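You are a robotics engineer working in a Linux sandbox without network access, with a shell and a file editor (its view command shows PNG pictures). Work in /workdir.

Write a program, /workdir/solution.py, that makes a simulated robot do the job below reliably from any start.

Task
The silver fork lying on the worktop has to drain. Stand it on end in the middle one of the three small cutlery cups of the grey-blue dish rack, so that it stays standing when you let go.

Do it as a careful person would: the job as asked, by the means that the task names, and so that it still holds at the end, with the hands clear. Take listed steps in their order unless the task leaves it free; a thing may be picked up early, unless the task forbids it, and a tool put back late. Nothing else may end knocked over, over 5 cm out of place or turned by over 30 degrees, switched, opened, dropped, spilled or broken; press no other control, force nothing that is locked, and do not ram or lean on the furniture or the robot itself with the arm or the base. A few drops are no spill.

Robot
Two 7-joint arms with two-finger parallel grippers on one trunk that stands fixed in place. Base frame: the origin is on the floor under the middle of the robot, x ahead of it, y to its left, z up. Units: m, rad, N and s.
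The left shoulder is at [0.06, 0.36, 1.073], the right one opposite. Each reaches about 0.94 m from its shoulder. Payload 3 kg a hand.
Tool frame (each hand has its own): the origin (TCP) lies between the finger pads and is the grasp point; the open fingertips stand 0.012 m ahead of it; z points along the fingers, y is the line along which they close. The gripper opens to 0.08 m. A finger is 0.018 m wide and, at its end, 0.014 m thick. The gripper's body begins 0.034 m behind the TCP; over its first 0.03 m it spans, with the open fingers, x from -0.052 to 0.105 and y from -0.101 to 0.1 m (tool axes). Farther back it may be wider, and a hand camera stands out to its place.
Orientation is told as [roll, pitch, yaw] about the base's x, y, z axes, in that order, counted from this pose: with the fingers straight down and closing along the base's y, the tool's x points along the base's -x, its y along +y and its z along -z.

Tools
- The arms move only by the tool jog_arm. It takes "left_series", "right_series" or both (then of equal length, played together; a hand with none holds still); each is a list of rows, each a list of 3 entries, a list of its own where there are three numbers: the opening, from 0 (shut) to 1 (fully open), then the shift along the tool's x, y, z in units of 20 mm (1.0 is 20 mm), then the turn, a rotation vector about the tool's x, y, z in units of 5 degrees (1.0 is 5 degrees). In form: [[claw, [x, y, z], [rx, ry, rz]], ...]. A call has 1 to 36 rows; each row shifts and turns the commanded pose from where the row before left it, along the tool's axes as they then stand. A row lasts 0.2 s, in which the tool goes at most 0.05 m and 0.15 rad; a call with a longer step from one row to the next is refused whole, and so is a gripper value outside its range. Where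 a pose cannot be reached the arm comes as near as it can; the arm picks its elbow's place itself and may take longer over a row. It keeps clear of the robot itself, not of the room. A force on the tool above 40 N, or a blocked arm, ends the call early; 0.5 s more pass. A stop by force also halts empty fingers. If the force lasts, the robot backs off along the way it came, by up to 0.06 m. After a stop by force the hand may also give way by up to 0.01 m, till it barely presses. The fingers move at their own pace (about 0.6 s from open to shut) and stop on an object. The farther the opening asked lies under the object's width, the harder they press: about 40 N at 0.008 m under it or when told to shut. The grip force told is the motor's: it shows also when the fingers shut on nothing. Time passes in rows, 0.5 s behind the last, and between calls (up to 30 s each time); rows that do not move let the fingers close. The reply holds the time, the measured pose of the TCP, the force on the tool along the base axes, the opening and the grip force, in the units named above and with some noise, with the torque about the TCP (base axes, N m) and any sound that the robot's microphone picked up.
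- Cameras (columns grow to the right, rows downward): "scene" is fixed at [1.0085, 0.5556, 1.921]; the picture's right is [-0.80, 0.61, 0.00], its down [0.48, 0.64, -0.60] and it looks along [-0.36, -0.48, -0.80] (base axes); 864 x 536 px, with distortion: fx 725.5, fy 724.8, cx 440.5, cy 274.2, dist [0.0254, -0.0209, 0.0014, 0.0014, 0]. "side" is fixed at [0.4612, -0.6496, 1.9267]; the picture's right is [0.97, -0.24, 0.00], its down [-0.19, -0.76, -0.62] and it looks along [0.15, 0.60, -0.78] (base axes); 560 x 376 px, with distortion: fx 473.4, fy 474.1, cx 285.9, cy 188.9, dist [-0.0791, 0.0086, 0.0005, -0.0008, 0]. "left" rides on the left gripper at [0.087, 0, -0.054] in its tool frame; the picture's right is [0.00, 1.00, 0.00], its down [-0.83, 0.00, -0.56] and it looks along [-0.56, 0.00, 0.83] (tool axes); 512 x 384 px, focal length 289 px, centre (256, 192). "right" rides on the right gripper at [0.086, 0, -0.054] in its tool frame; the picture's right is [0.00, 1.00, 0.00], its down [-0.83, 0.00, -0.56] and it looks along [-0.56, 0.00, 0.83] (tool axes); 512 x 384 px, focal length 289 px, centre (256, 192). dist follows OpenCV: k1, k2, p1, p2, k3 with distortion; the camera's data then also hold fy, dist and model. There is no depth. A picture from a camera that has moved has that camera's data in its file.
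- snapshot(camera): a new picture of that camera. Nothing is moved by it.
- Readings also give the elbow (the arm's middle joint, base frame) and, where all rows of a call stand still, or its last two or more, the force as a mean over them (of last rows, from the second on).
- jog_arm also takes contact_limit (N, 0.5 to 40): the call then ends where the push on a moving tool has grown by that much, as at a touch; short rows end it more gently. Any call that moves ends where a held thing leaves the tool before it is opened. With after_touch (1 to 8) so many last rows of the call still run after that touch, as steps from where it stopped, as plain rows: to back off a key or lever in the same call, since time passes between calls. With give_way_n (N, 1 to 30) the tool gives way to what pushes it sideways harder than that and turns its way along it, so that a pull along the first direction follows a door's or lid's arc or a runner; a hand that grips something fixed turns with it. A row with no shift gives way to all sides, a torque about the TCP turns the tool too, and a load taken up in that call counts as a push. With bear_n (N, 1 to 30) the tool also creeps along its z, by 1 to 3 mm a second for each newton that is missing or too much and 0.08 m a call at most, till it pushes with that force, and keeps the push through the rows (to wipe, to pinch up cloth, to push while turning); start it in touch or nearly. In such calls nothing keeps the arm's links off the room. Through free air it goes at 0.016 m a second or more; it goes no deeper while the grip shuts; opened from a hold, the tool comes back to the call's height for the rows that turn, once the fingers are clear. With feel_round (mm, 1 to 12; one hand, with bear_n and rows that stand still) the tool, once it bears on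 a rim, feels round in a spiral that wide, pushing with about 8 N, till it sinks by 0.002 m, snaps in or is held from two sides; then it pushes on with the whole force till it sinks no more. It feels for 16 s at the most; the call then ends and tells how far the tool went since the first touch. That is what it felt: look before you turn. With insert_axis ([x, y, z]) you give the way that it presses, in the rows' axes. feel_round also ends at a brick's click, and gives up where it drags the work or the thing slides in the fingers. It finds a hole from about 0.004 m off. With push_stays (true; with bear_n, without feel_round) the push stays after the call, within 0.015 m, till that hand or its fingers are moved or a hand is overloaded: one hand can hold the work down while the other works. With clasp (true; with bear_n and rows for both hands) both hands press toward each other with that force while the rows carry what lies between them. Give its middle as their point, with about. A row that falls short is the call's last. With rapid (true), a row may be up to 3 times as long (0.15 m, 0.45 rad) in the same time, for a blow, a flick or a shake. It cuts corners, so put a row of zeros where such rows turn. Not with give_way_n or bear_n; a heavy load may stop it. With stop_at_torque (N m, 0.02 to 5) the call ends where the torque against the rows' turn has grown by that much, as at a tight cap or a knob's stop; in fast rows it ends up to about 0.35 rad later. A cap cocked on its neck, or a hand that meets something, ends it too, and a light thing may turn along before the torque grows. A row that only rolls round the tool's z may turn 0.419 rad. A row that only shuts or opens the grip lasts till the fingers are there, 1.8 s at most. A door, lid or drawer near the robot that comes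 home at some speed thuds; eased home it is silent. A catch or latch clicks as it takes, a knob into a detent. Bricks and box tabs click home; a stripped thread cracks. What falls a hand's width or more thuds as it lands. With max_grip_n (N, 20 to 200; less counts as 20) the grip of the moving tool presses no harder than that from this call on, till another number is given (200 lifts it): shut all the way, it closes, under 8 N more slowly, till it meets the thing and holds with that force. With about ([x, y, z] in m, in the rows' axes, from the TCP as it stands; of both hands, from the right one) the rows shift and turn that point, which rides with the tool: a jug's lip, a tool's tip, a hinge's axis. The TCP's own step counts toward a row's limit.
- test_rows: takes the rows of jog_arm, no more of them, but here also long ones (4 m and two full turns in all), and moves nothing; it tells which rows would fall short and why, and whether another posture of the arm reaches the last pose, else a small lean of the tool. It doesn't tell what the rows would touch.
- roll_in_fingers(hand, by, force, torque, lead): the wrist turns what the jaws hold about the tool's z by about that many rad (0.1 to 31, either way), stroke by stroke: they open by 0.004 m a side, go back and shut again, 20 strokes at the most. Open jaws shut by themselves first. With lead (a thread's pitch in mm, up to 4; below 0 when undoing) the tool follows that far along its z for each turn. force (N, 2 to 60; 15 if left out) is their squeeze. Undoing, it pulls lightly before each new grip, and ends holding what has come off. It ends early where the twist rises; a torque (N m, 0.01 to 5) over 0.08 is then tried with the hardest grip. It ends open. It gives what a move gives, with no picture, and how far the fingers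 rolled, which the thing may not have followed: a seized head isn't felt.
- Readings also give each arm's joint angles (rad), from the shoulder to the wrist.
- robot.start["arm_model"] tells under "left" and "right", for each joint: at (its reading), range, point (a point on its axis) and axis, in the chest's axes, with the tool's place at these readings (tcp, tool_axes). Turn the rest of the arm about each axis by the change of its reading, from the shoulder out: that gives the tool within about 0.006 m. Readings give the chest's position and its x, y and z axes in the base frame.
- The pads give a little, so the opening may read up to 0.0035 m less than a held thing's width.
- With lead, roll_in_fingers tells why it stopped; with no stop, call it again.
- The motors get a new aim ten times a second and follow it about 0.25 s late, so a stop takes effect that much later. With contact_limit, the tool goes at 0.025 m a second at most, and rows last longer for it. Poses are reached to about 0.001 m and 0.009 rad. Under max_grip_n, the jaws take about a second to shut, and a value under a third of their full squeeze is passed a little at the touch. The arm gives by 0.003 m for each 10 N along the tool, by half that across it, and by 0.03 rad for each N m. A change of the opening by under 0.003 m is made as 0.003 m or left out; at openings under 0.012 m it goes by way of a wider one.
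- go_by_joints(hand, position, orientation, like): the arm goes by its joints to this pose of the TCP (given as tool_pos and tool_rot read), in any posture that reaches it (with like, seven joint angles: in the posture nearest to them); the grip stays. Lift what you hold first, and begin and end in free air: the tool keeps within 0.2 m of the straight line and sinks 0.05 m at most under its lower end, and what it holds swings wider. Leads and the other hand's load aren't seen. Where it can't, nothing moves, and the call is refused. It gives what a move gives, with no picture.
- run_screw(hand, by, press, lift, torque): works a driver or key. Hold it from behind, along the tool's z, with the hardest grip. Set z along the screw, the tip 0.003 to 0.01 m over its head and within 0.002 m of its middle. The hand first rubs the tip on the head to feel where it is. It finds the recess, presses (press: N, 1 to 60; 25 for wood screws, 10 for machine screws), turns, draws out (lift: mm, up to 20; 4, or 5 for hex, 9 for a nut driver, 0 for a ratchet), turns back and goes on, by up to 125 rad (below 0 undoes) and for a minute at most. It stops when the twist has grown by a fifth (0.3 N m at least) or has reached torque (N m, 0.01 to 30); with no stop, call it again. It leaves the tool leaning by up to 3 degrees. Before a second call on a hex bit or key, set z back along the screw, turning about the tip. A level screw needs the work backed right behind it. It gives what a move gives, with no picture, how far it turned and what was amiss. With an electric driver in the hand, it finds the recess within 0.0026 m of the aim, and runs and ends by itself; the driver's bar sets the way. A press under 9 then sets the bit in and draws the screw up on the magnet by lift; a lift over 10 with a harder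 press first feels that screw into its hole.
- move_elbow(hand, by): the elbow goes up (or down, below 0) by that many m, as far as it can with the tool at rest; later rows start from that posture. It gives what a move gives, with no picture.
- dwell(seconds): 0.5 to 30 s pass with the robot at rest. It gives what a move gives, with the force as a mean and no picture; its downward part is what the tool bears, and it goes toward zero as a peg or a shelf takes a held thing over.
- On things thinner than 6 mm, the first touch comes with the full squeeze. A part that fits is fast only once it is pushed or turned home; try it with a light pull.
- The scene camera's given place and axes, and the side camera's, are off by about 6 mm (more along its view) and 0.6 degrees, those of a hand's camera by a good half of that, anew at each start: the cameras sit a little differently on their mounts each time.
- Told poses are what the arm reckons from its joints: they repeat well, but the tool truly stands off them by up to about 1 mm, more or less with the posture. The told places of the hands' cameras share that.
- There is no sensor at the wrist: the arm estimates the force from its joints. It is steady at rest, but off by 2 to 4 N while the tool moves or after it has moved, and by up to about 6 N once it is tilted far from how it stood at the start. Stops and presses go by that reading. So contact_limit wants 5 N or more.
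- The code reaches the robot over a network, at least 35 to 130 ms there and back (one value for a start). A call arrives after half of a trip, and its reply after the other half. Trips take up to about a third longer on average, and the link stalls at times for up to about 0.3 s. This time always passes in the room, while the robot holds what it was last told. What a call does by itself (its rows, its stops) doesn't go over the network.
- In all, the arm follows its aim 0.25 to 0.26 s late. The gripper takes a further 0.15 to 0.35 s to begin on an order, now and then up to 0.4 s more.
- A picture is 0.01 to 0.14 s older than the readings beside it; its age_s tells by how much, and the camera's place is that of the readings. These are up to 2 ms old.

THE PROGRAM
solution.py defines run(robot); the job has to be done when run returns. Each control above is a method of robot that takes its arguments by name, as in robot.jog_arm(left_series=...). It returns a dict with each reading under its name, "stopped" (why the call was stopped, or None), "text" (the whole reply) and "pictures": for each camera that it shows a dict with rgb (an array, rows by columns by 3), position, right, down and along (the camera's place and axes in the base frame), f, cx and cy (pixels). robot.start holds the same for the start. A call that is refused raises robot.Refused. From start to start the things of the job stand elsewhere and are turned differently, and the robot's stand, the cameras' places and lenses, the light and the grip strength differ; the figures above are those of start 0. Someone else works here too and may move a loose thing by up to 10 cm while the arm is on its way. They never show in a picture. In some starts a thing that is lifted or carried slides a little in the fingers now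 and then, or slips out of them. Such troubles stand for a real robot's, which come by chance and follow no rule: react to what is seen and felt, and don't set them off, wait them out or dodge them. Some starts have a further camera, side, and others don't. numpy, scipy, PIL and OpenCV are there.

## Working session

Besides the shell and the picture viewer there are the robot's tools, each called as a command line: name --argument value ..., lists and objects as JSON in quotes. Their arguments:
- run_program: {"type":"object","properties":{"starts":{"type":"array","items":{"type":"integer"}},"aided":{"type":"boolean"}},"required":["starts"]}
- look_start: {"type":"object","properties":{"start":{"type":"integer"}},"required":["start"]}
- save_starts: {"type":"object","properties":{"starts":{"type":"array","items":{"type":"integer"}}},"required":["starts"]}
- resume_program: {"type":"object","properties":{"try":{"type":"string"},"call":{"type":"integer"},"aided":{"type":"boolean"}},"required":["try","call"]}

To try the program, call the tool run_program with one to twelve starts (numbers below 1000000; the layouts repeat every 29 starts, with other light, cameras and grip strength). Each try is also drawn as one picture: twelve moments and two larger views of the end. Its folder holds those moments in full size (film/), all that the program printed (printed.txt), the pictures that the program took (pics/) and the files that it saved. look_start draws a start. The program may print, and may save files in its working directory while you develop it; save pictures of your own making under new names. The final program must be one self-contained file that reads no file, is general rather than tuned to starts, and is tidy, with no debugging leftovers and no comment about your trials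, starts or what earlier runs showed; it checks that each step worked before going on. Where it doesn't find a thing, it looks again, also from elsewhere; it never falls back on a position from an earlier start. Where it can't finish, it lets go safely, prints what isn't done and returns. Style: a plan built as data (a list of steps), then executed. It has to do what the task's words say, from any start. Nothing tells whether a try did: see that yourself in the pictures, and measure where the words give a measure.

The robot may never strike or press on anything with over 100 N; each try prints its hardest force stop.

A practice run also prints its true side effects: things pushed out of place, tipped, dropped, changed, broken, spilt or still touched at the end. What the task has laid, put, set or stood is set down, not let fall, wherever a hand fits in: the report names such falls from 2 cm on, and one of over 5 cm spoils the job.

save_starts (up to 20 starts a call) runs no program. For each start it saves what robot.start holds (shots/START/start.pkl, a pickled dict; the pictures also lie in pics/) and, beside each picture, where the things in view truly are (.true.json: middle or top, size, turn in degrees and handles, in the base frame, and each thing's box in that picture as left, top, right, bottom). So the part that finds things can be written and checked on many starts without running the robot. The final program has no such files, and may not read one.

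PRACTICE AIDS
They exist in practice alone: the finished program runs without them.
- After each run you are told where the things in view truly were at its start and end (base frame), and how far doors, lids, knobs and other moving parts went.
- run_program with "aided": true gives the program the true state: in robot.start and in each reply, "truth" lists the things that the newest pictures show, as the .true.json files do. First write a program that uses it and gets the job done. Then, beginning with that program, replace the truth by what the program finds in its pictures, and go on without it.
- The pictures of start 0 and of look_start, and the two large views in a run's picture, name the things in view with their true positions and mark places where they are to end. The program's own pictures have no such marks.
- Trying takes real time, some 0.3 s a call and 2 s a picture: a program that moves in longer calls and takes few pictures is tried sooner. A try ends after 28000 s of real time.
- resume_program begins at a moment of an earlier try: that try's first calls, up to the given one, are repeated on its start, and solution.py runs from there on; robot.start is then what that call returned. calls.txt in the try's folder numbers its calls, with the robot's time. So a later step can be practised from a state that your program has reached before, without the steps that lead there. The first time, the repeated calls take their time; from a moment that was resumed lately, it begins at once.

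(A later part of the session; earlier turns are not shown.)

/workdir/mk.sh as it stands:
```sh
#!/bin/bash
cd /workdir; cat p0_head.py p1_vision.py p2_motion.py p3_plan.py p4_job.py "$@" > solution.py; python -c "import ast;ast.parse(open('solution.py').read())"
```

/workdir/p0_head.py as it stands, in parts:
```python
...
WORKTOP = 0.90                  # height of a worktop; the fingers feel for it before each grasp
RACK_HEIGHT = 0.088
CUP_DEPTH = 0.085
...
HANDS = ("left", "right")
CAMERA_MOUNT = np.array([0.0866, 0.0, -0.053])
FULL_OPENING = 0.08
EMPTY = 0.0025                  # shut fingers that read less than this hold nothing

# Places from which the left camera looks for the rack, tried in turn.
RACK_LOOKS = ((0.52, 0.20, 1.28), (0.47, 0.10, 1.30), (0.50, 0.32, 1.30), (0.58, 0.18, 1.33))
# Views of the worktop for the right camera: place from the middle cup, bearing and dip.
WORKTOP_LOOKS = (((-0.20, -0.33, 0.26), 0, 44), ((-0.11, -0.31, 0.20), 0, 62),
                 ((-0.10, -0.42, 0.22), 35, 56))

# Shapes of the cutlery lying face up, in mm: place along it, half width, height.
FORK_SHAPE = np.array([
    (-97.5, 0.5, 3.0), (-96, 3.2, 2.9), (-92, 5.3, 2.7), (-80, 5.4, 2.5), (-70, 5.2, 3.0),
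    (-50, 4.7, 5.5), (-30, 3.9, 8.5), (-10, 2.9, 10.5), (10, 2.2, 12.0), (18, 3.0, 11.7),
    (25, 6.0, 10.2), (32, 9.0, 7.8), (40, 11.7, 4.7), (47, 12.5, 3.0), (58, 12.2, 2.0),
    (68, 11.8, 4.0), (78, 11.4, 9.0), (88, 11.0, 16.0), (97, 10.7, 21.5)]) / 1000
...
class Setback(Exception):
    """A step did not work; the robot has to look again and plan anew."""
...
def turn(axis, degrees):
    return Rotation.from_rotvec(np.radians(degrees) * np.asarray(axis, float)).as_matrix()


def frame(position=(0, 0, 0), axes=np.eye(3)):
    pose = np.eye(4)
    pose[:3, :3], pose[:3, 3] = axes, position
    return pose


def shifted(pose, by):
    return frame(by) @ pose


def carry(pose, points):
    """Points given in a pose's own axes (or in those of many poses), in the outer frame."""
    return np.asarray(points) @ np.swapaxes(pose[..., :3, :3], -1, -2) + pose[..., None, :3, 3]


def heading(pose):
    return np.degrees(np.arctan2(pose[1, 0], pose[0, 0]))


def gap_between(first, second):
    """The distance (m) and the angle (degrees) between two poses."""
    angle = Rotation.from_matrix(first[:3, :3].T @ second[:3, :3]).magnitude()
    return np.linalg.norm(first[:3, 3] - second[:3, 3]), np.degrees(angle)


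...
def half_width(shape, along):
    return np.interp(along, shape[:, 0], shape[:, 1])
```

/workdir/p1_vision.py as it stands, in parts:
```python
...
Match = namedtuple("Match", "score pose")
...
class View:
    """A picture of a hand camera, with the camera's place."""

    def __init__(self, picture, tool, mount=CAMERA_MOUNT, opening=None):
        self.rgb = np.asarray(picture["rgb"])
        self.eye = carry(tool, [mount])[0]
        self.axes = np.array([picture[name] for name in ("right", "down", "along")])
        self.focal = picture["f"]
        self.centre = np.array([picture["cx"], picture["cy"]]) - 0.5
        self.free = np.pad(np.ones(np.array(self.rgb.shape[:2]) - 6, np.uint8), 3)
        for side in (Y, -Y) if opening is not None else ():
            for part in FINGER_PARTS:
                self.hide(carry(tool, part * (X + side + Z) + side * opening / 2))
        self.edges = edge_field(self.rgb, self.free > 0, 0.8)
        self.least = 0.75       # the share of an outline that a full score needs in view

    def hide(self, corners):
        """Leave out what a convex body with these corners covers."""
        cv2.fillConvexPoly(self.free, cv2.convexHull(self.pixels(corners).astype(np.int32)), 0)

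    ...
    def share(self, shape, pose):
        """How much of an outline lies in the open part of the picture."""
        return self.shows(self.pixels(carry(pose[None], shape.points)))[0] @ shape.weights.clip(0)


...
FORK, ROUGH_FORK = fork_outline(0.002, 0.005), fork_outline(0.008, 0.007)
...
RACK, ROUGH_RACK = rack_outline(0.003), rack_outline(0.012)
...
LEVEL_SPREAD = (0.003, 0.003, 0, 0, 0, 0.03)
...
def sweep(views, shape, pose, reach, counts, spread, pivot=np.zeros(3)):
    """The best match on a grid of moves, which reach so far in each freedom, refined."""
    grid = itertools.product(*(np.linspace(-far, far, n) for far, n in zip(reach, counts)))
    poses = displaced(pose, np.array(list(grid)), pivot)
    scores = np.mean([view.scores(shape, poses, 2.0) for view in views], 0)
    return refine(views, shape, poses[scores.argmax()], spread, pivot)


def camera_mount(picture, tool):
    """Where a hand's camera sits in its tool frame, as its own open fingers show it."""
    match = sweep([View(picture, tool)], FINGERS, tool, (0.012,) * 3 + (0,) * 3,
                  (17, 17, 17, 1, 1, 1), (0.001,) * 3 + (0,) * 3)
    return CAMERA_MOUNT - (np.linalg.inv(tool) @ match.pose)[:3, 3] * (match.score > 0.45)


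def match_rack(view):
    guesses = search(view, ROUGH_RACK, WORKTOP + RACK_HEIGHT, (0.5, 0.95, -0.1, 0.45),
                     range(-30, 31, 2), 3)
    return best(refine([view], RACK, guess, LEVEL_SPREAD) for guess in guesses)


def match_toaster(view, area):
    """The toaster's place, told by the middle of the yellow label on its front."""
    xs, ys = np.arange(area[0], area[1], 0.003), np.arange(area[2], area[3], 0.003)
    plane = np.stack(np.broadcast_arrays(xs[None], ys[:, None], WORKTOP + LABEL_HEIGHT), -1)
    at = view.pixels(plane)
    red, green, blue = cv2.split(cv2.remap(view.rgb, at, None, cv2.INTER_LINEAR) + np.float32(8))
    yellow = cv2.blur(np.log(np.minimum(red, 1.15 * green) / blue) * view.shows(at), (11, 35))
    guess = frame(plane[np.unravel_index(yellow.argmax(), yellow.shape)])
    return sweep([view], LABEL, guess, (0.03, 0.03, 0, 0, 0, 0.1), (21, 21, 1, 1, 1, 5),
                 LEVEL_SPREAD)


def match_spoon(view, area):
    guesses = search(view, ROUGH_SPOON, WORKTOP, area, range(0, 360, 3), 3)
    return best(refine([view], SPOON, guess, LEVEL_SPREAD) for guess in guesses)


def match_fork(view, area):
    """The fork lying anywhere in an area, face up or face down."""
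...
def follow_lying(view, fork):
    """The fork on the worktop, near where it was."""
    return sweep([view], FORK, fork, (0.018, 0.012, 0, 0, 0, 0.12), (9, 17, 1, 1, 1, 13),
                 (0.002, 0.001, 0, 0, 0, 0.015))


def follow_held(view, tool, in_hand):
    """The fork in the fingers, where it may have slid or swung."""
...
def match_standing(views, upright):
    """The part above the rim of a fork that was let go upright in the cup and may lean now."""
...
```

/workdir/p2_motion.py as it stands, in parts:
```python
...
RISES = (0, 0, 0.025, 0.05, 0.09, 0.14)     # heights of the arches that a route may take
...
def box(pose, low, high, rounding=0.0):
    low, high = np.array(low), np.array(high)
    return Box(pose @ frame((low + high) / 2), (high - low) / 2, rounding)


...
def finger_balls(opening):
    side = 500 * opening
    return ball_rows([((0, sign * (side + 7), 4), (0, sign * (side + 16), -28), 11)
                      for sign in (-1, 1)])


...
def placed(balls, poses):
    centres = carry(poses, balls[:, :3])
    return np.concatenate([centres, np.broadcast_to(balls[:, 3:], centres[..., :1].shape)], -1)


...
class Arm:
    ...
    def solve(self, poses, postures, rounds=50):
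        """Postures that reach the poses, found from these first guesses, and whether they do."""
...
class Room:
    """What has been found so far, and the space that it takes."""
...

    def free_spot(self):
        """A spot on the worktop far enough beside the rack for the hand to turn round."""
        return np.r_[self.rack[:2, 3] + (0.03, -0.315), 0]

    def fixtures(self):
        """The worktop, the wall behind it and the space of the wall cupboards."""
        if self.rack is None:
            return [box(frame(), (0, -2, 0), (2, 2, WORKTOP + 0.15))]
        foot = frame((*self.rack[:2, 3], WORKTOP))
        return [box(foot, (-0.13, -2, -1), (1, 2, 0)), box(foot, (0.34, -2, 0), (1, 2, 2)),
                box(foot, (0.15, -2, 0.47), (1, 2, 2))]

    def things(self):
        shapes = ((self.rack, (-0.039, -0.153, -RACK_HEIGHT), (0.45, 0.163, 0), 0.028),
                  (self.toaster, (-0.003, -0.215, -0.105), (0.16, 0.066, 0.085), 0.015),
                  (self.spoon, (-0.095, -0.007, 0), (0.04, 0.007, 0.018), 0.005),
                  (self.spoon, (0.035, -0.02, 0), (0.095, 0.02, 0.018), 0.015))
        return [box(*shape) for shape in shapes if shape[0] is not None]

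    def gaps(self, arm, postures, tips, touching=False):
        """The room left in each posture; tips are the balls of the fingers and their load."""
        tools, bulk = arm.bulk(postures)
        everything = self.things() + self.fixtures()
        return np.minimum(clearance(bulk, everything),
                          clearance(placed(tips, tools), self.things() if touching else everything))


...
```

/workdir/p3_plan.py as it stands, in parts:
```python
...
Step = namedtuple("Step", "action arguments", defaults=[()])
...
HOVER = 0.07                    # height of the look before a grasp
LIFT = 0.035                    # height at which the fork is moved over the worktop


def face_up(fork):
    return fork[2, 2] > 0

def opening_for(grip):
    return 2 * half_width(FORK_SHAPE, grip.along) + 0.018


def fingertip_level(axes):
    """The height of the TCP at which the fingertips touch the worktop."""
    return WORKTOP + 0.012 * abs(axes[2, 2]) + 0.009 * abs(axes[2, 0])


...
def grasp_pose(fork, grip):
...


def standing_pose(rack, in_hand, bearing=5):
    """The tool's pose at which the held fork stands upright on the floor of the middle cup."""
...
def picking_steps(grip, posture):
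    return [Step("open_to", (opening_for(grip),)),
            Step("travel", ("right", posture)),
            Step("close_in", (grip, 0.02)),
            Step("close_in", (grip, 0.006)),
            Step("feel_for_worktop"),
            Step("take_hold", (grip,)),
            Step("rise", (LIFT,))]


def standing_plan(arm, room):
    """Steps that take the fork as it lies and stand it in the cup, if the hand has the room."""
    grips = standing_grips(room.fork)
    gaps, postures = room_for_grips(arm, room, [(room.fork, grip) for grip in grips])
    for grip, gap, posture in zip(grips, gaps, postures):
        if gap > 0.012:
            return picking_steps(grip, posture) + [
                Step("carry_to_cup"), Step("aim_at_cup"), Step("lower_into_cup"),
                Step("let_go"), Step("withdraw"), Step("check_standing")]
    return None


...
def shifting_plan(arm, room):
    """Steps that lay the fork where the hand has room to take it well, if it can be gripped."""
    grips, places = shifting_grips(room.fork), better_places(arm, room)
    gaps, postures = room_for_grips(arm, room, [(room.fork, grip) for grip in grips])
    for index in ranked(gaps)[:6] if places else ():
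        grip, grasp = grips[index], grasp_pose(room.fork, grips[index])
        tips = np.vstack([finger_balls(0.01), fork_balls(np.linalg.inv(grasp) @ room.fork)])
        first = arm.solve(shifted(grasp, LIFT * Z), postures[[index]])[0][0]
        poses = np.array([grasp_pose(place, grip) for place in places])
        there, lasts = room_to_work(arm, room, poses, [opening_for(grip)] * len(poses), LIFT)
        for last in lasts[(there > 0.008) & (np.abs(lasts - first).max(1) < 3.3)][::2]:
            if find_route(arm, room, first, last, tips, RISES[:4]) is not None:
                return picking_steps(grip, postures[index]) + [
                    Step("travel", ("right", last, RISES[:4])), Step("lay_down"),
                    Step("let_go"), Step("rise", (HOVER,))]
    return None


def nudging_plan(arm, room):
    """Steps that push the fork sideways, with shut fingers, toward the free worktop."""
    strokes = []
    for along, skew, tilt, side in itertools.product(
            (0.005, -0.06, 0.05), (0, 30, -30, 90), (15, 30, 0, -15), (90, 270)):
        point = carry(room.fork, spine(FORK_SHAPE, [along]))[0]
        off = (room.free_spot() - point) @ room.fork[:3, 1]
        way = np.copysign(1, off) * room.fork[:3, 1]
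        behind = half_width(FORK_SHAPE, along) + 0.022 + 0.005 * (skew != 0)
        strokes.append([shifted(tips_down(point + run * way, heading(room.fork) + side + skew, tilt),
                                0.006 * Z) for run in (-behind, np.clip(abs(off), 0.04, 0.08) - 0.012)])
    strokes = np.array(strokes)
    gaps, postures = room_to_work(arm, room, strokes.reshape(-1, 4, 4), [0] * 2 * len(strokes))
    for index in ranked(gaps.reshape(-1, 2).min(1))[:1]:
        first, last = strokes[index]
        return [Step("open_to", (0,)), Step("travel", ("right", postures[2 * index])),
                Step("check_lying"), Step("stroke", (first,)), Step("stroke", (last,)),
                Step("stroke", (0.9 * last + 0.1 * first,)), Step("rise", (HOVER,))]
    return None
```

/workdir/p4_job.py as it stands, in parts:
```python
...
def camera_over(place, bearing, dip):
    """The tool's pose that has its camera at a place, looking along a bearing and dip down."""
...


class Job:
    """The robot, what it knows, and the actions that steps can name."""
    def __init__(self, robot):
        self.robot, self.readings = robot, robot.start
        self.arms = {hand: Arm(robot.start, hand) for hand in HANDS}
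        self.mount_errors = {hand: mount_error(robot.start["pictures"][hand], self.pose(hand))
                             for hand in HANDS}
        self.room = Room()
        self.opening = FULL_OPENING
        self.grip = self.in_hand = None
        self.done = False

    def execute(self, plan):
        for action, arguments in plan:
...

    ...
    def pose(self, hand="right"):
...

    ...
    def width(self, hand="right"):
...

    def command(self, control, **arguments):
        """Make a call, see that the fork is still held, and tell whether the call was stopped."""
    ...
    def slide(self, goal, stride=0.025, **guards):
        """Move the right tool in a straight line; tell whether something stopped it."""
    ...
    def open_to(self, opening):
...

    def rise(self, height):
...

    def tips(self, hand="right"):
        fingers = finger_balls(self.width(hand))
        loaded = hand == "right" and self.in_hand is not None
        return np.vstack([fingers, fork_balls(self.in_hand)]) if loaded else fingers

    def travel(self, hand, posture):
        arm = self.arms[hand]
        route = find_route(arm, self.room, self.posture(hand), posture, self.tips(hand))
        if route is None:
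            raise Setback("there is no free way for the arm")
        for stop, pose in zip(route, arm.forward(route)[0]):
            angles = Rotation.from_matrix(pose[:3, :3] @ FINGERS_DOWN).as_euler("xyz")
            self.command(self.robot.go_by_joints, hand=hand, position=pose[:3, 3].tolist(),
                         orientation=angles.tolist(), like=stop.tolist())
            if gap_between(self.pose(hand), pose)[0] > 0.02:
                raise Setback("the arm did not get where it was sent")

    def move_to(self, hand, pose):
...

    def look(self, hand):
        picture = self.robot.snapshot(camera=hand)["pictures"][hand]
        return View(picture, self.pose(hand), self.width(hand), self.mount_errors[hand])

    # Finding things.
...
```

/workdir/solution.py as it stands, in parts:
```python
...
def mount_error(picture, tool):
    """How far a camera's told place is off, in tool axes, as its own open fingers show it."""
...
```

```bash
cd /workdir && mkdir -p bak && cp p*.py bak/ && python - <<'E'
import re
s=open('p0_head.py').read()
s=s.replace('''# Views of the worktop for the right camera: place from the middle cup, bearing and dip.
WORKTOP_LOOKS = (((-0.20, -0.33, 0.26), 0, 44), ((-0.11, -0.31, 0.20), 0, 62),
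                 ((-0.10, -0.42, 0.22), 35, 56))
''','''# Further views, tried in turn: the camera's place from the middle cup, its bearing and its dip.
CUP_LOOKS = (((-0.13, 0.23, 0.19), -60, 28), ((-0.04, 0.24, 0.20), -80, 30))
TOASTER_LOOKS = (((-0.20, -0.33, 0.26), 0, 44), ((-0.16, -0.38, 0.20), -10, 40))
FORK_LOOKS = (((-0.11, -0.31, 0.20), 0, 62), ((-0.10, -0.42, 0.22), 35, 56),
              ((-0.01, -0.27, 0.18), 0, 56), ((-0.10, -0.22, 0.22), -35, 60))
# Where the things beside the rack are sought, from the middle cup: x from, to and y from, to.
CUTLERY_AREA = (-0.14, 0.32, -0.62, -0.14)
TOASTER_AREA = (0.05, 0.33, -0.70, -0.20)
''')
s=s.replace('''EMPTY = 0.0025                  # shut fingers that read less than this hold nothing
''','''EMPTY = 0.0025                  # shut fingers that read less than this hold nothing
ROUNDS = 12                     # of looking, planning and doing, at the most
''')
open('p0_head.py','w').write(s)

s=open('p1_vision.py').read()
s=s.replace('''    """A picture of a hand camera, with the camera's place."""

    def __init__(self, picture, tool, mount=CAMERA_MOUNT, opening=None):
        self.rgb = np.asarray(picture["rgb"])
''','''    """A picture of a hand camera; least is the share of an outline that a full score needs in it."""

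    def __init__(self, picture, tool, mount=CAMERA_MOUNT, opening=None, least=0.75):
        self.rgb, self.least = np.asarray(picture["rgb"]), least
''').replace('''        self.least = 0.75       # the share of an outline that a full score needs in view
''','')
s=s.replace('''def match_spoon(view, area):
    guesses''','''def match_spoon(view, area, fork):
    """The spoon, which the fork must not be taken for."""
    view.hide(carry(fork, list(itertools.product((-0.1, 0.1), (-0.015, 0.015), (0, 0.02)))))
    guesses''')
open('p1_vision.py','w').write(s)

s=open('p2_motion.py').read()
s=s.replace('''    def free_spot(self):''','''    def area(self, bounds):
        """Bounds that are told from the middle cup, in the base frame."""
        return np.repeat(self.rack[:2, 3], 2) + bounds

    def free_spot(self):''')
s=s.replace('''        """The worktop, the wall behind it and the space of the wall cupboards."""''','''        """The worktop, the wall cupboards and the back, which is shunned till the toaster is seen."""''')
s=s.replace('''        return [box(foot, (-0.13, -2, -1), (1, 2, 0)), box(foot, (0.34, -2, 0), (1, 2, 2)),
                box(foot, (0.15, -2, 0.47), (1, 2, 2))]''','''        back = 0.15 if self.toaster is None else 0.34
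        return [box(foot, (-0.13, -2, -1), (1, 2, 0)), box(foot, (0.15, -2, 0.47), (1, 2, 2)),
                box(foot, (back, -2, 0), (1, 2, 2))]''')
open('p2_motion.py','w').write(s)

s=open('p3_plan.py').read()
s=s.replace('''Step("let_go"), Step("withdraw"), Step("check_standing")]''','''*LEAVING]''')
s=s.replace('''Step("let_go"), Step("rise", (HOVER,))]''','''Step("let_go"), Step("lift_clear")]''')
s=s.replace('''Step("rise", (HOVER,))]
    return None''','''Step("lift_clear")]
    return None''')
s=s.replace('''            Step("rise", (LIFT,))]''','''            Step("rise", (LIFT,)),
            Step("check_hold")]''')
s=s.replace('''Step("check_lying")''','''Step("track_fork")''')
s=s.replace('''LIFT = 0.035                    # height at which the fork is moved over the worktop
''','''LIFT = 0.035                    # height at which the fork is moved over the worktop

SURVEY = [Step("find_rack"), Step("find_toaster"), Step("find_cutlery")]
LEAVING = [Step("let_go"), Step("withdraw"), Step("check_standing")]
''')
s+='''

def handling_plan(arm, room):
    """The steps that stand the fork up, or else those that bring it to where that can be done."""
    plan = standing_plan(arm, room) or shifting_plan(arm, room) or nudging_plan(arm, room)
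    if plan is None:
        raise Setback("the hand has no room at the fork")
    return plan


def clearing_plan(holding, at_cup):
    """The steps that leave the right hand empty and clear of everything after a setback."""
    if holding:
        return [Step("lift_clear"), Step("carry_back"), Step("lay_down"), Step("let_go"),
                Step("lift_clear")]
    return LEAVING if at_cup else [Step("let_go"), Step("lift_clear")]
'''
open('p3_plan.py','w').write(s)

s=open('p4_job.py').read()
head=s[:s.index('    def look(self, hand):')]
head=head.replace('''        self.mount_errors = {hand: mount_error(robot.start["pictures"][hand], self.pose(hand))
                             for hand in HANDS}
        self.room = Room()
        self.opening = FULL_OPENING
        self.grip = self.in_hand = None
        self.done = False
''','''        self.mounts = {hand: camera_mount(robot.start["pictures"][hand], self.pose(hand))
                       for hand in HANDS}
        self.room = Room()
        self.opening = FULL_OPENING
        self.grip = None            # the grip for which the fingers were last shut
        self.in_hand = None         # the fork's pose in the tool frame, while it is held
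        self.upright = None         # the pose that it is to have in the cup, once it is over it
        self.done = False
''')
head=head.replace('''    def tips(self, hand="right"):''','''    def lift_clear(self):
        """Go straight up till the fingers and their load are well over the worktop or the rack."""
        tips = placed(self.tips(), self.pose())
        level = WORKTOP + (HOVER if self.upright is None else RACK_HEIGHT + 0.025)
        missing = level - (tips[:, 2] - tips[:, 3]).min()
        if missing > 0.005:
            self.rise(missing)
        self.upright = None

    def tips(self, hand="right"):''')
head=head.replace("def travel(self, hand, posture):","def travel(self, hand, posture, rises=RISES):").replace("posture, self.tips(hand))","posture, self.tips(hand), rises)")
s=head+'''    def look(self, hand, least=0.75):
        self.command(self.robot.snapshot, camera=hand)
        return View(self.readings["pictures"][hand], self.pose(hand), self.mounts[hand],
                    self.width(hand), least)

    def views(self, hand, origin, looks, least=0.75):
        """Go from look to look, as far as they can be reached, and yield what the camera sees."""
        for offset, bearing, dip in looks:
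            try:
                self.move_to(hand, camera_over(origin[:3, 3] + offset, bearing, dip))
            except Setback:
                continue
            yield self.look(hand, least)

    # Finding things.

    def track_rack(self):
        """Tell whether the left camera shows the rack where it was, or very near."""
        match = sweep([self.look("left", 0.5)], RACK, self.room.rack, (0.012, 0.012, 0, 0, 0, 0.04),
                      (9, 9, 1, 1, 1, 5), LEVEL_SPREAD)
        return match.score > 0.38 and gap_between(match.pose, self.room.rack)[0] < 0.008

    def find_rack(self):
        """Find the rack with the left camera, which then keeps watch on the middle cup."""
        if self.room.rack is not None and self.track_rack():
            return
        for view in self.views("left", frame(), RACK_LOOKS):
            match = match_rack(view)
            if match.score > 0.55:
                self.room.rack = match.pose
                offset, bearing, dip = CUP_LOOKS[0]
                self.move_to("left", camera_over(match.pose[:3, 3] + offset, bearing, dip))
                return
        raise Setback("the dish rack was not found")

    def find_toaster(self):
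        looks = TOASTER_LOOKS if self.room.toaster is None else ()
        for view in self.views("right", self.room.rack, looks):
            match = match_toaster(view, self.room.area(TOASTER_AREA))
            if match.score > 0.6:
                self.room.toaster = match.pose
                return

    def look_closer(self, fork):
        """A second opinion on what may be the fork."""
        looks = [(turn(Z, bearing) @ (-0.08, 0, 0.18), bearing, 64) for bearing in (20, -20, 60)]
        for view in self.views("right", fork, looks):
            return match_fork(view, np.repeat(fork[:2, 3], 2) + (-0.08, 0.08, -0.08, 0.08))
        return Match(0, fork)

    def find_cutlery(self):
        area = self.room.area(CUTLERY_AREA)
        for view in self.views("right", self.room.rack, FORK_LOOKS):
            fork = match_fork(view, area)
            if 0.35 < fork.score < 0.56:
                fork = self.look_closer(fork.pose)
            if fork.score >= 0.56:
                self.room.fork = fork.pose
                spoon = match_spoon(view, area, fork.pose)
                if spoon.score > 0.45:
                    self.room.spoon = spoon.pose
                return
        raise Setback("the fork was not found on the worktop")

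    def track_fork(self):
        """See that the fork still lies where it did, and take its pose more exactly."""
        view = self.look("right", 0.3)
        if view.share(FORK, self.room.fork) > 0.25:
            match = follow_lying(view, self.room.fork)
            distance, angle = gap_between(match.pose, self.room.fork)
            if match.score < 0.5 or distance > 0.012 or angle > 8:
                raise Setback("the fork is no longer where it lay")
            self.room.fork = match.pose

    # Taking the fork and laying it down.

    def close_in(self, grip, height):
        self.track_fork()
        self.stroke(shifted(grasp_pose(self.room.fork, grip), height * Z))

    def stroke(self, goal):
        if self.slide(goal, contact_limit=8):
            raise Setback("the hand met something on its way")

    def feel_for_worktop(self):
        here = self.pose()
        goal = shifted(here, (fingertip_level(here[:3, :3]) - here[2, 3]) * Z)
        self.slide(shifted(goal, -0.003 * Z), 0.001, contact_limit=5)
        if self.pose()[2, 3] > goal[2, 3] + 0.0025:
            raise Setback("the fingers came down on something")
        self.slide(shifted(goal, 0.0008 * Z))

    def take_hold(self, grip):
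        self.track_fork()
        self.grip = grip
        self.open_to(0)
        if abs(self.width() - 2 * half_width(FORK_SHAPE, grip.along)) > 0.005:
            raise Setback("the fingers did not close on the fork")
        self.in_hand = np.linalg.inv(self.pose()) @ self.room.fork
        self.in_hand[1, 3] = 0

    def check_hold(self):
        """See how the fork sits in the fingers now."""
        view = self.look("right", 0.3)
        if view.share(FORK, self.pose() @ self.in_hand) > 0.25:
            match = follow_held(view, self.pose(), self.in_hand)
            if match.score < 0.45:
                raise Setback("the fork is not seen in the fingers")
            self.in_hand = np.linalg.inv(self.pose()) @ match.pose

    def carry_back(self):
        self.move_to("right", shifted(self.room.fork @ np.linalg.inv(self.in_hand), LIFT * Z))

    def lay_down(self):
        here = self.pose()
        goal = shifted(here, (fingertip_level(here[:3, :3]) + 0.001 - here[2, 3]) * Z)
        self.slide(goal, 0.004, contact_limit=6)

    def let_go(self):
        self.in_hand = None
        if self.grip is not None:
            self.open_to(opening_for(self.grip) + 0.006 * (self.upright is not None))
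            self.grip = None

    # Standing it in the cup.

    def over_cup(self):
        return shifted(standing_pose(self.room.rack, self.in_hand), (CUP_DEPTH + 0.025) * Z)

    def carry_to_cup(self):
        self.move_to("right", self.over_cup())

    def aim_at_cup(self):
        self.upright = standing_pose(self.room.rack, self.in_hand) @ self.in_hand
        if not self.track_rack():
            raise Setback("the rack is no longer where it stood")
        self.check_hold()
        arm, goal = self.arms["right"], standing_pose(self.room.rack, self.in_hand)
        posture, reached = arm.solve(goal, self.posture()[None])
        if not reached[0] or self.room.gaps(arm, posture, finger_balls(0.03))[0] < 0.003:
            raise Setback("the fork sits badly in the fingers")
        self.slide(self.over_cup())

    def lower_into_cup(self):
        for height, stride, limit in ((0.06, 0.005, 6), (0.008, 0.005, 6), (-0.004, 0.001, 5)):
            goal = standing_pose(self.room.rack, self.in_hand)
            if self.slide(shifted(goal, height * Z), stride, contact_limit=limit):
                break
        if self.pose()[2, 3] > goal[2, 3] + 0.015:
            raise Setback("the fork caught before it reached the cup's floor")

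    def withdraw(self):
        self.slide(self.pose() @ frame(-0.09 * Z), 0.015)

    def check_standing(self):
        upright, self.upright = self.upright, None
        near = self.look("right")
        for view in self.views("left", self.room.rack, CUP_LOOKS):
            if match_standing([near, view], upright).score > 0.45:
                self.done = True
                return
        raise Setback("the fork is not seen standing in the cup")

    def clear(self):
        self.execute(clearing_plan(self.in_hand is not None, self.upright is not None))


def run(robot):
    job = Job(robot)
    for _ in range(ROUNDS):
        try:
            job.clear()
            if not job.done:
                job.execute(SURVEY)
                job.execute(handling_plan(job.arms["right"], job.room))
        except Setback as setback:
            print(f"Setback: {setback}.")
        if job.done:
            print("The fork stands in the middle cup.")
            return
    print("Not done: the fork does not stand in the middle cup.")
'''
open('p4_job.py','w').write(s)
s=open('p0_head.py').read()
s=s.replace('''# Places from which the left camera looks for the rack, tried in turn.
RACK_LOOKS = ((0.52, 0.20, 1.28), (0.47, 0.10, 1.30), (0.50, 0.32, 1.30), (0.58, 0.18, 1.33))
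# Further views, tried in turn: the camera's place from the middle cup, its bearing and its dip.
''','''# Looks for a hand camera, tried in turn: its place, its bearing and its dip.
RACK_LOOKS = (((0.52, 0.20, 1.28), 0, 56), ((0.47, 0.10, 1.30), 0, 56),
              ((0.50, 0.32, 1.30), 0, 56), ((0.58, 0.18, 1.33), 0, 56))
# The places of these are told from the middle cup.
''')
open('p0_head.py','w').write(s)
E
cat > dev_log.py <<'E'


# ======== development hooks
import pickle, time
LOG = []
import builtins
_DEV = open('dev.txt', 'w')
def dprint(*a):
    builtins.print(*a, file=_DEV); _DEV.flush()
def print(*a):
    builtins.print(*a); dprint('PRINT', *a)
def _fork(r):
    return next((t for t in r.get('truth', []) if t['name'] == 'fork'), None)
_cmd, _look, _run = Job.command, Job.look, run
_J = []
def _execute(self, plan):
    _J[:] = [self]
    for action, arguments in plan:
        self.action = action
        dprint('STEP', action, [np.round(a, 2).tolist() if isinstance(a, np.ndarray) and a.ndim == 1 else a for a in arguments if not (isinstance(a, np.ndarray) and a.ndim > 1)])
        getattr(self, action)(*arguments)
def _command(self, control, **kw):
    try:
        return _cmd(self, control, **kw)
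    finally:
        r = self.readings; h = kw.get('hand', 'right')
        if 'camera' not in kw:
            dprint('   t=%.1f' % r['t'], 'go' if 'like' in kw else 'jog', h[0], r[h + '_tool_pos'], r[h + '_tool_rot'], 'q', np.round(r[h + '_joint angles'], 2).tolist(), 'dq %.2f' % np.abs(np.array(kw['like']) - r[h + '_joint angles']).max() if 'like' in kw else '', 'F', r[h + '_wrist_force'], 'w', r[h + '_gripper_width'], r['stopped'] or '', [k for k in ('sound',) if k in r and r[k]] and r['sound'] or '')
def _look2(self, hand, least=0.75):
    v = _look(self, hand, least); r = self.readings; pic = r['pictures'][hand]
    self.truth = r.get('truth', [])
    LOG.append(dict(hand=hand, action=getattr(self, 'action', ''), picture=pic, tool=self.pose(hand), width=self.width(hand), mount=self.mounts[hand], truth=self.truth, right=self.pose(), right_width=self.width(), in_hand=self.in_hand, upright=self.upright, least=least, room=dict(vars(self.room))))
    f = _fork(r)
    dprint('   look', len(LOG) - 1, 't=%.1f' % r['t'], hand, f and {k: f[k] for k in f if k in ('centre', 'yaw', 'tilt', 'foot_top_z')})
    return v
Job.execute, Job.command, Job.look = _execute, _command, _look2
def _wrap(name):
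    fn = globals()[name]
    def w(*a, **k):
        m = fn(*a, **k); j = _J[0]; P = m.pose; txt = ''
        f = next((t for t in getattr(j, 'truth', []) if t['name'] == 'fork'), None)
        if name in ('match_fork', 'follow_lying') and f:
            d = np.linalg.inv(frame((*f['centre'][:2], .9), turn(Z, f['yaw']))) @ P
            txt = 'err %.1f %.1f %.1f' % (d[0, 3] * 1e3, d[1, 3] * 1e3, heading(d))
        if name == 'follow_lying': txt += ' share %.2f' % a[0].share(FORK, a[1])
        if name == 'follow_held':
            txt = 'moved %.1f mm %.1f deg share %.2f' % (*(np.array(gap_between(P, a[1] @ a[2])) * (1e3, 1)), a[0].share(FORK, P))
        if name == 'follow_rack': txt = 'moved %.1f mm %.1f deg' % (*(np.array(gap_between(P, a[1])) * (1e3, 1)),)
        if name == 'match_standing': txt = 'lean %.0f' % np.degrees(np.arccos(abs(P[2, 0])))
        dprint('      M', name, '%.2f' % m.score, np.round(P[:3, 3], 4).tolist(), '%.1f' % heading(P), 'DOWN' if name in ('match_fork', 'follow_lying') and P[2, 2] < 0 else '', txt)
        return m
    globals()[name] = w
for _n in ('match_rack', 'follow_rack', 'match_toaster', 'match_spoon', 'match_fork', 'follow_lying', 'follow_held', 'match_standing'): _wrap(_n)
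def run(robot):
    try:
        _run(robot)
    finally:
        pickle.dump(LOG, open('log.pkl', 'wb'))
E
python - <<'E'
s=open('/workdir/p1_vision.py').read()
s=s.replace('''def match_toaster(view, area):''','''def follow_rack(view, rack):
    """The rack, near where it was."""
    return sweep([view], RACK, rack, (0.012, 0.012, 0, 0, 0, 0.04), (9, 9, 1, 1, 1, 5), LEVEL_SPREAD)


def match_toaster(view, area):''')
open('/workdir/p1_vision.py','w').write(s)
s=open('/workdir/p4_job.py').read()
s=s.replace('''        match = sweep([self.look("left", 0.5)], RACK, self.room.rack, (0.012, 0.012, 0, 0, 0, 0.04),
                      (9, 9, 1, 1, 1, 5), LEVEL_SPREAD)
''','''        match = follow_rack(self.look("left", 0.5), self.room.rack)
''')
open('/workdir/p4_job.py','w').write(s)
E
./mk.sh dev_log.py && echo ok
```

```text
ok
```

run_program --starts '[0,7,15,27]' --aided true

```text
start 0: the program crashed; ended at 2 s after 2 calls; force stops 0; side effects: none; picture: runs/011_start0/film.png
truly, at the start (base frame, m): fork middle [0.714, -0.128, 0.911], turned 91.0 degrees; second cutlery cup top [0.748, 0.176, 0.903], turned -90.0 degrees; spoon middle [0.77, -0.3, 0.909], turned 0.0 degrees; waste knob middle [0.749, 0.501, 0.91], turned to 70.0 degrees (shut 0.0, open 70.0)
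truly, at the end (base frame, m): fork middle [0.714, -0.128, 0.911], turned 91.0 degrees; second cutlery cup top [0.748, 0.176, 0.903], turned -90.0 degrees; spoon middle [0.77, -0.3, 0.909], turned 0.0 degrees; dish rack middle [0.954, 0.181, 0.943], turned -90.0 degrees
truly, parts that move: waste knob turns from 0 (shut) to 70 (open) degrees: 70 at the start, 70 to 70 on the way, 70 at the end
Traceback (most recent call last):
  File "solution.py", line 1088, in run
    _run(robot)
    ~~~~^^^^^^^
  File "solution.py", line 1025, in run
    job.execute(SURVEY)
    ~~~~~~~~~~~^^^^^^^^
  File "solution.py", line 1053, in _execute
    getattr(self, action)(*arguments)
    ~~~~~~~~~~~~~~~~~~~~~^^^^^^^^^^^^
  File "solution.py", line 878, in find_rack
    for view in self.views("left", frame(), RACK_LOOKS):
                ~~~~~~~~~~^^^^^^^^^^^^^^^^^^^^^^^^^^^^^
  File "solution.py", line 865, in views
    yield self.look(hand, least)
          ~~~~~~~~~^^^^^^^^^^^^^
  File "solution.py", line 1062, in _look2
    v = _look(self, hand, least); r = self.readings; pic = r['pictures'][hand]
  File "solution.py", line 855, in look
    return View(self.readings["pictures"][hand], self.pose(hand), self.mounts[hand],
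                                                 ~~~~~~~~~^^^^^^
  File "solution.py", line 782, in pose
    axes = Rotation.from_euler("xyz", self.readings[hand + "_tool_rot"]).as_matrix()
                                      ~~~~~~~~~~~~~^^^^^^^^^^^^^^^^^^^^
KeyError: 'left_tool_rot'

start 7: the program crashed; ended at 3 s after 2 calls; force stops 0; side effects: none; picture: runs/011_start7/film.png
truly, at the start (base frame, m): fork middle [0.8, -0.073, 0.911], turned 41.0 degrees; second cutlery cup top [0.698, 0.176, 0.903], turned -90.0 degrees; spoon middle [0.72, -0.3, 0.909], turned 0.0 degrees; waste knob middle [0.699, 0.501, 0.91], turned to 70.0 degrees (shut 0.0, open 70.0); toaster middle [0.932, -0.345, 0.993], turned -90.0 degrees; toaster lever middle [0.932, -0.397, 1.011], slid to -0.0 (shut 0.0, open 0.056)
truly, at the end (base frame, m): fork middle [0.8, -0.073, 0.911], turned 41.0 degrees; spoon middle [0.72, -0.3, 0.909], turned 0.0 degrees; dish rack middle [0.904, 0.181, 0.943], turned -90.0 degrees; toaster middle [0.932, -0.345, 0.993], turned -90.0 degrees; toaster lever middle [0.932, -0.397, 1.011], slid to -0.0 (shut 0.0, open 0.056); waste knob middle [0.699, 0.501, 0.91], turned to 70.0 degrees (shut 0.0, open 70.0)
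truly, parts that move: waste knob turns from 0 (shut) to 70 (open) degrees: 70 at the start, 70 to 70 on the way, 70 at the end; toaster lever slides from 0 (shut) to 56 (open) mm: -0 at the start, -0 to -0 on the way, -0 at the end
Traceback (most recent call last):
  File "solution.py", line 1088, in run
    _run(robot)
    ~~~~^^^^^^^
  File "solution.py", line 1025, in run
    job.execute(SURVEY)
    ~~~~~~~~~~~^^^^^^^^
  File "solution.py", line 1053, in _execute
    getattr(self, action)(*arguments)
    ~~~~~~~~~~~~~~~~~~~~~^^^^^^^^^^^^
  File "solution.py", line 878, in find_rack
    for view in self.views("left", frame(), RACK_LOOKS):
                ~~~~~~~~~~^^^^^^^^^^^^^^^^^^^^^^^^^^^^^
  File "solution.py", line 865, in views
    yield self.look(hand, least)
          ~~~~~~~~~^^^^^^^^^^^^^
  File "solution.py", line 1062, in _look2
    v = _look(self, hand, least); r = self.readings; pic = r['pictures'][hand]
  File "solution.py", line 855, in look
    return View(self.readings["pictures"][hand], self.pose(hand), self.mounts[hand],
                                                 ~~~~~~~~~^^^^^^
  File "solution.py", line 782, in pose
    axes = Rotation.from_euler("xyz", self.readings[hand + "_tool_rot"]).as_matrix()
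                                      ~~~~~~~~~~~~~^^^^^^^^^^^^^^^^^^^^
KeyError: 'left_tool_rot'

start 15: the program crashed; ended at 2 s after 2 calls; force stops 0; side effects: none; picture: runs/011_start15/film.png
truly, at the start (base frame, m): fork middle [0.858, -0.116, 0.911], turned -171.0 degrees; second cutlery cup top [0.648, 0.226, 0.903], turned -90.0 degrees; dish rack middle [0.854, 0.231, 0.943], turned -90.0 degrees; waste knob middle [0.649, 0.551, 0.91], turned to 70.0 degrees (shut 0.0, open 70.0); spoon middle [0.67, -0.25, 0.909], turned 0.0 degrees; toaster middle [0.882, -0.295, 0.993], turned -90.0 degrees; toaster lever middle [0.882, -0.347, 1.011], slid to -0.0 (shut 0.0, open 0.056)
truly, at the end (base frame, m): fork middle [0.858, -0.116, 0.911], turned -171.0 degrees; second cutlery cup top [0.648, 0.226, 0.903], turned -90.0 degrees; spoon middle [0.67, -0.25, 0.909], turned 0.0 degrees; dish rack middle [0.854, 0.231, 0.943], turned -90.0 degrees; toaster middle [0.882, -0.295, 0.993], turned -90.0 degrees; toaster lever middle [0.882, -0.347, 1.011], slid to -0.0 (shut 0.0, open 0.056)
truly, parts that move: waste knob turns from 0 (shut) to 70 (open) degrees: 70 at the start, 70 to 70 on the way, 70 at the end; toaster lever slides from 0 (shut) to 56 (open) mm: -0 at the start, -0 to -0 on the way, -0 at the end
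Traceback (most recent call last):
  File "solution.py", line 1088, in run
    _run(robot)
    ~~~~^^^^^^^
  File "solution.py", line 1025, in run
    job.execute(SURVEY)
    ~~~~~~~~~~~^^^^^^^^
  File "solution.py", line 1053, in _execute
    getattr(self, action)(*arguments)
    ~~~~~~~~~~~~~~~~~~~~~^^^^^^^^^^^^
  File "solution.py", line 878, in find_rack
    for view in self.views("left", frame(), RACK_LOOKS):
                ~~~~~~~~~~^^^^^^^^^^^^^^^^^^^^^^^^^^^^^
  File "solution.py", line 865, in views
    yield self.look(hand, least)
          ~~~~~~~~~^^^^^^^^^^^^^
  File "solution.py", line 1062, in _look2
    v = _look(self, hand, least); r = self.readings; pic = r['pictures'][hand]
  File "solution.py", line 855, in look
    return View(self.readings["pictures"][hand], self.pose(hand), self.mounts[hand],
                                                 ~~~~~~~~~^^^^^^
  File "solution.py", line 782, in pose
    axes = Rotation.from_euler("xyz", self.readings[hand + "_tool_rot"]).as_matrix()
                                      ~~~~~~~~~~~~~^^^^^^^^^^^^^^^^^^^^
KeyError: 'left_tool_rot'

start 27: the program crashed; ended at 3 s after 2 calls; force stops 0; side effects: none; picture: runs/011_start27/film.png
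truly, at the start (base frame, m): fork middle [0.741, -0.17, 0.911], turned 71.0 degrees; second cutlery cup top [0.648, 0.176, 0.903], turned -90.0 degrees; spoon middle [0.67, -0.3, 0.909], turned 0.0 degrees; toaster middle [0.882, -0.345, 0.993], turned -90.0 degrees; waste knob middle [0.649, 0.501, 0.91], turned to 70.0 degrees (shut 0.0, open 70.0); dish rack middle [0.854, 0.181, 0.943], turned -90.0 degrees
truly, at the end (base frame, m): fork middle [0.741, -0.17, 0.911], turned 71.0 degrees; second cutlery cup top [0.648, 0.176, 0.903], turned -90.0 degrees; spoon middle [0.67, -0.3, 0.909], turned 0.0 degrees; toaster middle [0.882, -0.345, 0.993], turned -90.0 degrees; dish rack middle [0.854, 0.181, 0.943], turned -90.0 degrees; waste knob middle [0.649, 0.501, 0.91], turned to 70.0 degrees (shut 0.0, open 70.0)
truly, parts that move: waste knob turns from 0 (shut) to 70 (open) degrees: 70 at the start, 70 to 70 on the way, 70 at the end
Traceback (most recent call last):
  File "solution.py", line 1088, in run
    _run(robot)
    ~~~~^^^^^^^
  File "solution.py", line 1025, in run
    job.execute(SURVEY)
    ~~~~~~~~~~~^^^^^^^^
  File "solution.py", line 1053, in _execute
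    getattr(self, action)(*arguments)
    ~~~~~~~~~~~~~~~~~~~~~^^^^^^^^^^^^
  File "solution.py", line 878, in find_rack
    for view in self.views("left", frame(), RACK_LOOKS):
                ~~~~~~~~~~^^^^^^^^^^^^^^^^^^^^^^^^^^^^^
  File "solution.py", line 865, in views
    yield self.look(hand, least)
          ~~~~~~~~~^^^^^^^^^^^^^
  File "solution.py", line 1062, in _look2
    v = _look(self, hand, least); r = self.readings; pic = r['pictures'][hand]
  File "solution.py", line 855, in look
    return View(self.readings["pictures"][hand], self.pose(hand), self.mounts[hand],
                                                 ~~~~~~~~~^^^^^^
  File "solution.py", line 782, in pose
    axes = Rotation.from_euler("xyz", self.readings[hand + "_tool_rot"]).as_matrix()
                                      ~~~~~~~~~~~~~^^^^^^^^^^^^^^^^^^^^
KeyError: 'left_tool_rot'
```

```bash
cd /workdir && python - <<'E'
s=open('p4_job.py').read()
s=s.replace('''        self.command(self.robot.snapshot, camera=hand)
        return View(self.readings["pictures"][hand], self.pose(hand), self.mounts[hand],
                    self.width(hand), least)
''','''        picture = self.robot.snapshot(camera=hand)["pictures"][hand]
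        return View(picture, self.pose(hand), self.mounts[hand], self.width(hand), least)
''')
open('p4_job.py','w').write(s)
s=open('dev_log.py').read()
s=s.replace("v = _look(self, hand, least); r = self.readings; pic = r['pictures'][hand]","r = self.robot.snapshot(camera=hand); pic = r['pictures'][hand]; v = View(pic, self.pose(hand), self.mounts[hand], self.width(hand), least)").replace("'t=%.1f' % r['t'], hand","'t=%.1f' % r.get('t', -1), hand")
open('dev_log.py','w').write(s)
E
./mk.sh dev_log.py && rm -rf runs/011* && echo ok
```

```text
ok
```

run_program --starts '[0,7,15,27]' --aided true

```text
start 0: the program ran to its end; ended at 56 s after 36 calls; force stops 0; side effects: none; picture: runs/012_start0/film.png
truly, at the start (base frame, m): fork middle [0.714, -0.128, 0.911], turned 91.0 degrees; second cutlery cup top [0.748, 0.176, 0.903], turned -90.0 degrees; spoon middle [0.77, -0.3, 0.909], turned 0.0 degrees; waste knob middle [0.749, 0.501, 0.91], turned to 70.0 degrees (shut 0.0, open 70.0)
truly, at the end (base frame, m): fork middle [0.768, 0.181, 0.996], turned -173.0 degrees; dish rack middle [0.954, 0.181, 0.943], turned -90.0 degrees; waste knob middle [0.749, 0.501, 0.91], turned to 70.0 degrees (shut 0.0, open 70.0)
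truly, parts that move: waste knob turns from 0 (shut) to 70 (open) degrees: 70 at the start, 70 to 70 on the way, 70 at the end; toaster lever slides from 0 (shut) to 56 (open) mm: -0 at the start, -0 to -0 on the way, -0 at the end; browning dial turns from 0 (shut) to 240 (open) degrees: 60 at the start, 60 to 60 on the way, 60 at the end; right pan cupboard door turns from 0 (shut) to 88 (open) degrees: 0 at the start, 0 to 0 on the way, 0 at the end
Setback: the fork slipped out of the fingers.
The fork stands in the middle cup.

start 7: the program ran to its end; ended at 71 s after 42 calls; force stops 0; side effects: none; picture: runs/012_start7/film.png
truly, at the start (base frame, m): fork middle [0.8, -0.073, 0.911], turned 41.0 degrees; second cutlery cup top [0.698, 0.176, 0.903], turned -90.0 degrees; spoon middle [0.72, -0.3, 0.909], turned 0.0 degrees; waste knob middle [0.699, 0.501, 0.91], turned to 70.0 degrees (shut 0.0, open 70.0); toaster middle [0.932, -0.345, 0.993], turned -90.0 degrees; toaster lever middle [0.932, -0.397, 1.011], slid to -0.0 (shut 0.0, open 0.056)
truly, at the end (base frame, m): fork middle [0.718, 0.18, 0.996], turned -175.0 degrees; dish rack middle [0.904, 0.181, 0.943], turned -90.0 degrees; waste knob middle [0.699, 0.501, 0.91], turned to 70.0 degrees (shut 0.0, open 70.0)
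truly, parts that move: waste knob turns from 0 (shut) to 70 (open) degrees: 70 at the start, 70 to 70 on the way, 70 at the end; toaster lever slides from 0 (shut) to 56 (open) mm: -0 at the start, -0 to -0 on the way, -0 at the end
The fork stands in the middle cup.

start 15: the program ran to its end; ended at 368 s after 129 calls; force stops 0; side effects: none; picture: runs/012_start15/film.png
truly, at the start (base frame, m): fork middle [0.858, -0.116, 0.911], turned -171.0 degrees; second cutlery cup top [0.648, 0.226, 0.903], turned -90.0 degrees; dish rack middle [0.854, 0.231, 0.943], turned -90.0 degrees; waste knob middle [0.649, 0.551, 0.91], turned to 70.0 degrees (shut 0.0, open 70.0); spoon middle [0.67, -0.25, 0.909], turned 0.0 degrees; toaster middle [0.882, -0.295, 0.993], turned -90.0 degrees; toaster lever middle [0.882, -0.347, 1.011], slid to -0.0 (shut 0.0, open 0.056)
truly, at the end (base frame, m): fork middle [0.858, -0.116, 0.911], turned -171.0 degrees; second cutlery cup top [0.648, 0.226, 0.903], turned -90.0 degrees; spoon middle [0.67, -0.25, 0.909], turned 0.0 degrees; dish rack middle [0.854, 0.231, 0.943], turned -90.0 degrees; toaster middle [0.882, -0.295, 0.993], turned -90.0 degrees; toaster lever middle [0.882, -0.347, 1.011], slid to -0.0 (shut 0.0, open 0.056)
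truly, parts that move: waste knob turns from 0 (shut) to 70 (open) degrees: 70 at the start, 70 to 70 on the way, 70 at the end; toaster lever slides from 0 (shut) to 56 (open) mm: -0 at the start, -0 to -0 on the way, -0 at the end
Setback: the fork was not found on the worktop.
Setback: the fork was not found on the worktop.
Setback: the fork was not found on the worktop.
Setback: the fork was not found on the worktop.
Setback: the fork was not found on the worktop.
Setback: the fork was not found on the worktop.
Setback: the fork was not found on the worktop.
Setback: the fork was not found on the worktop.
Setback: the fork was not found on the worktop.
Setback: the hand has no room at the fork.
Setback: the fork was not found on the worktop.
Setback: the fork was not found on the worktop.
Not done: the fork does not stand in the middle cup.

start 27: the program ran to its end; ended at 236 s after 146 calls; force stops 0; side effects: none; picture: runs/012_start27/film.png
truly, at the start (base frame, m): fork middle [0.741, -0.17, 0.911], turned 71.0 degrees; second cutlery cup top [0.648, 0.176, 0.903], turned -90.0 degrees; spoon middle [0.67, -0.3, 0.909], turned 0.0 degrees; toaster middle [0.882, -0.345, 0.993], turned -90.0 degrees; waste knob middle [0.649, 0.501, 0.91], turned to 70.0 degrees (shut 0.0, open 70.0); dish rack middle [0.854, 0.181, 0.943], turned -90.0 degrees
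truly, at the end (base frame, m): fork middle [0.668, 0.178, 0.996], turned -176.0 degrees; second cutlery cup top [0.648, 0.176, 0.903], turned -90.0 degrees; dish rack middle [0.854, 0.181, 0.943], turned -90.0 degrees; waste knob middle [0.649, 0.501, 0.91], turned to 70.0 degrees (shut 0.0, open 70.0)
truly, parts that move: waste knob turns from 0 (shut) to 70 (open) degrees: 70 at the start, 70 to 70 on the way, 70 at the end; right pan cupboard door turns from 0 (shut) to 88 (open) degrees: 0 at the start, 0 to 0 on the way, 0 at the end
Setback: the fork slipped out of the fingers.
Setback: the fork sits badly in the fingers.
Setback: the fork sits badly in the fingers.
Setback: the fork slipped out of the fingers.
The fork stands in the middle cup.
```

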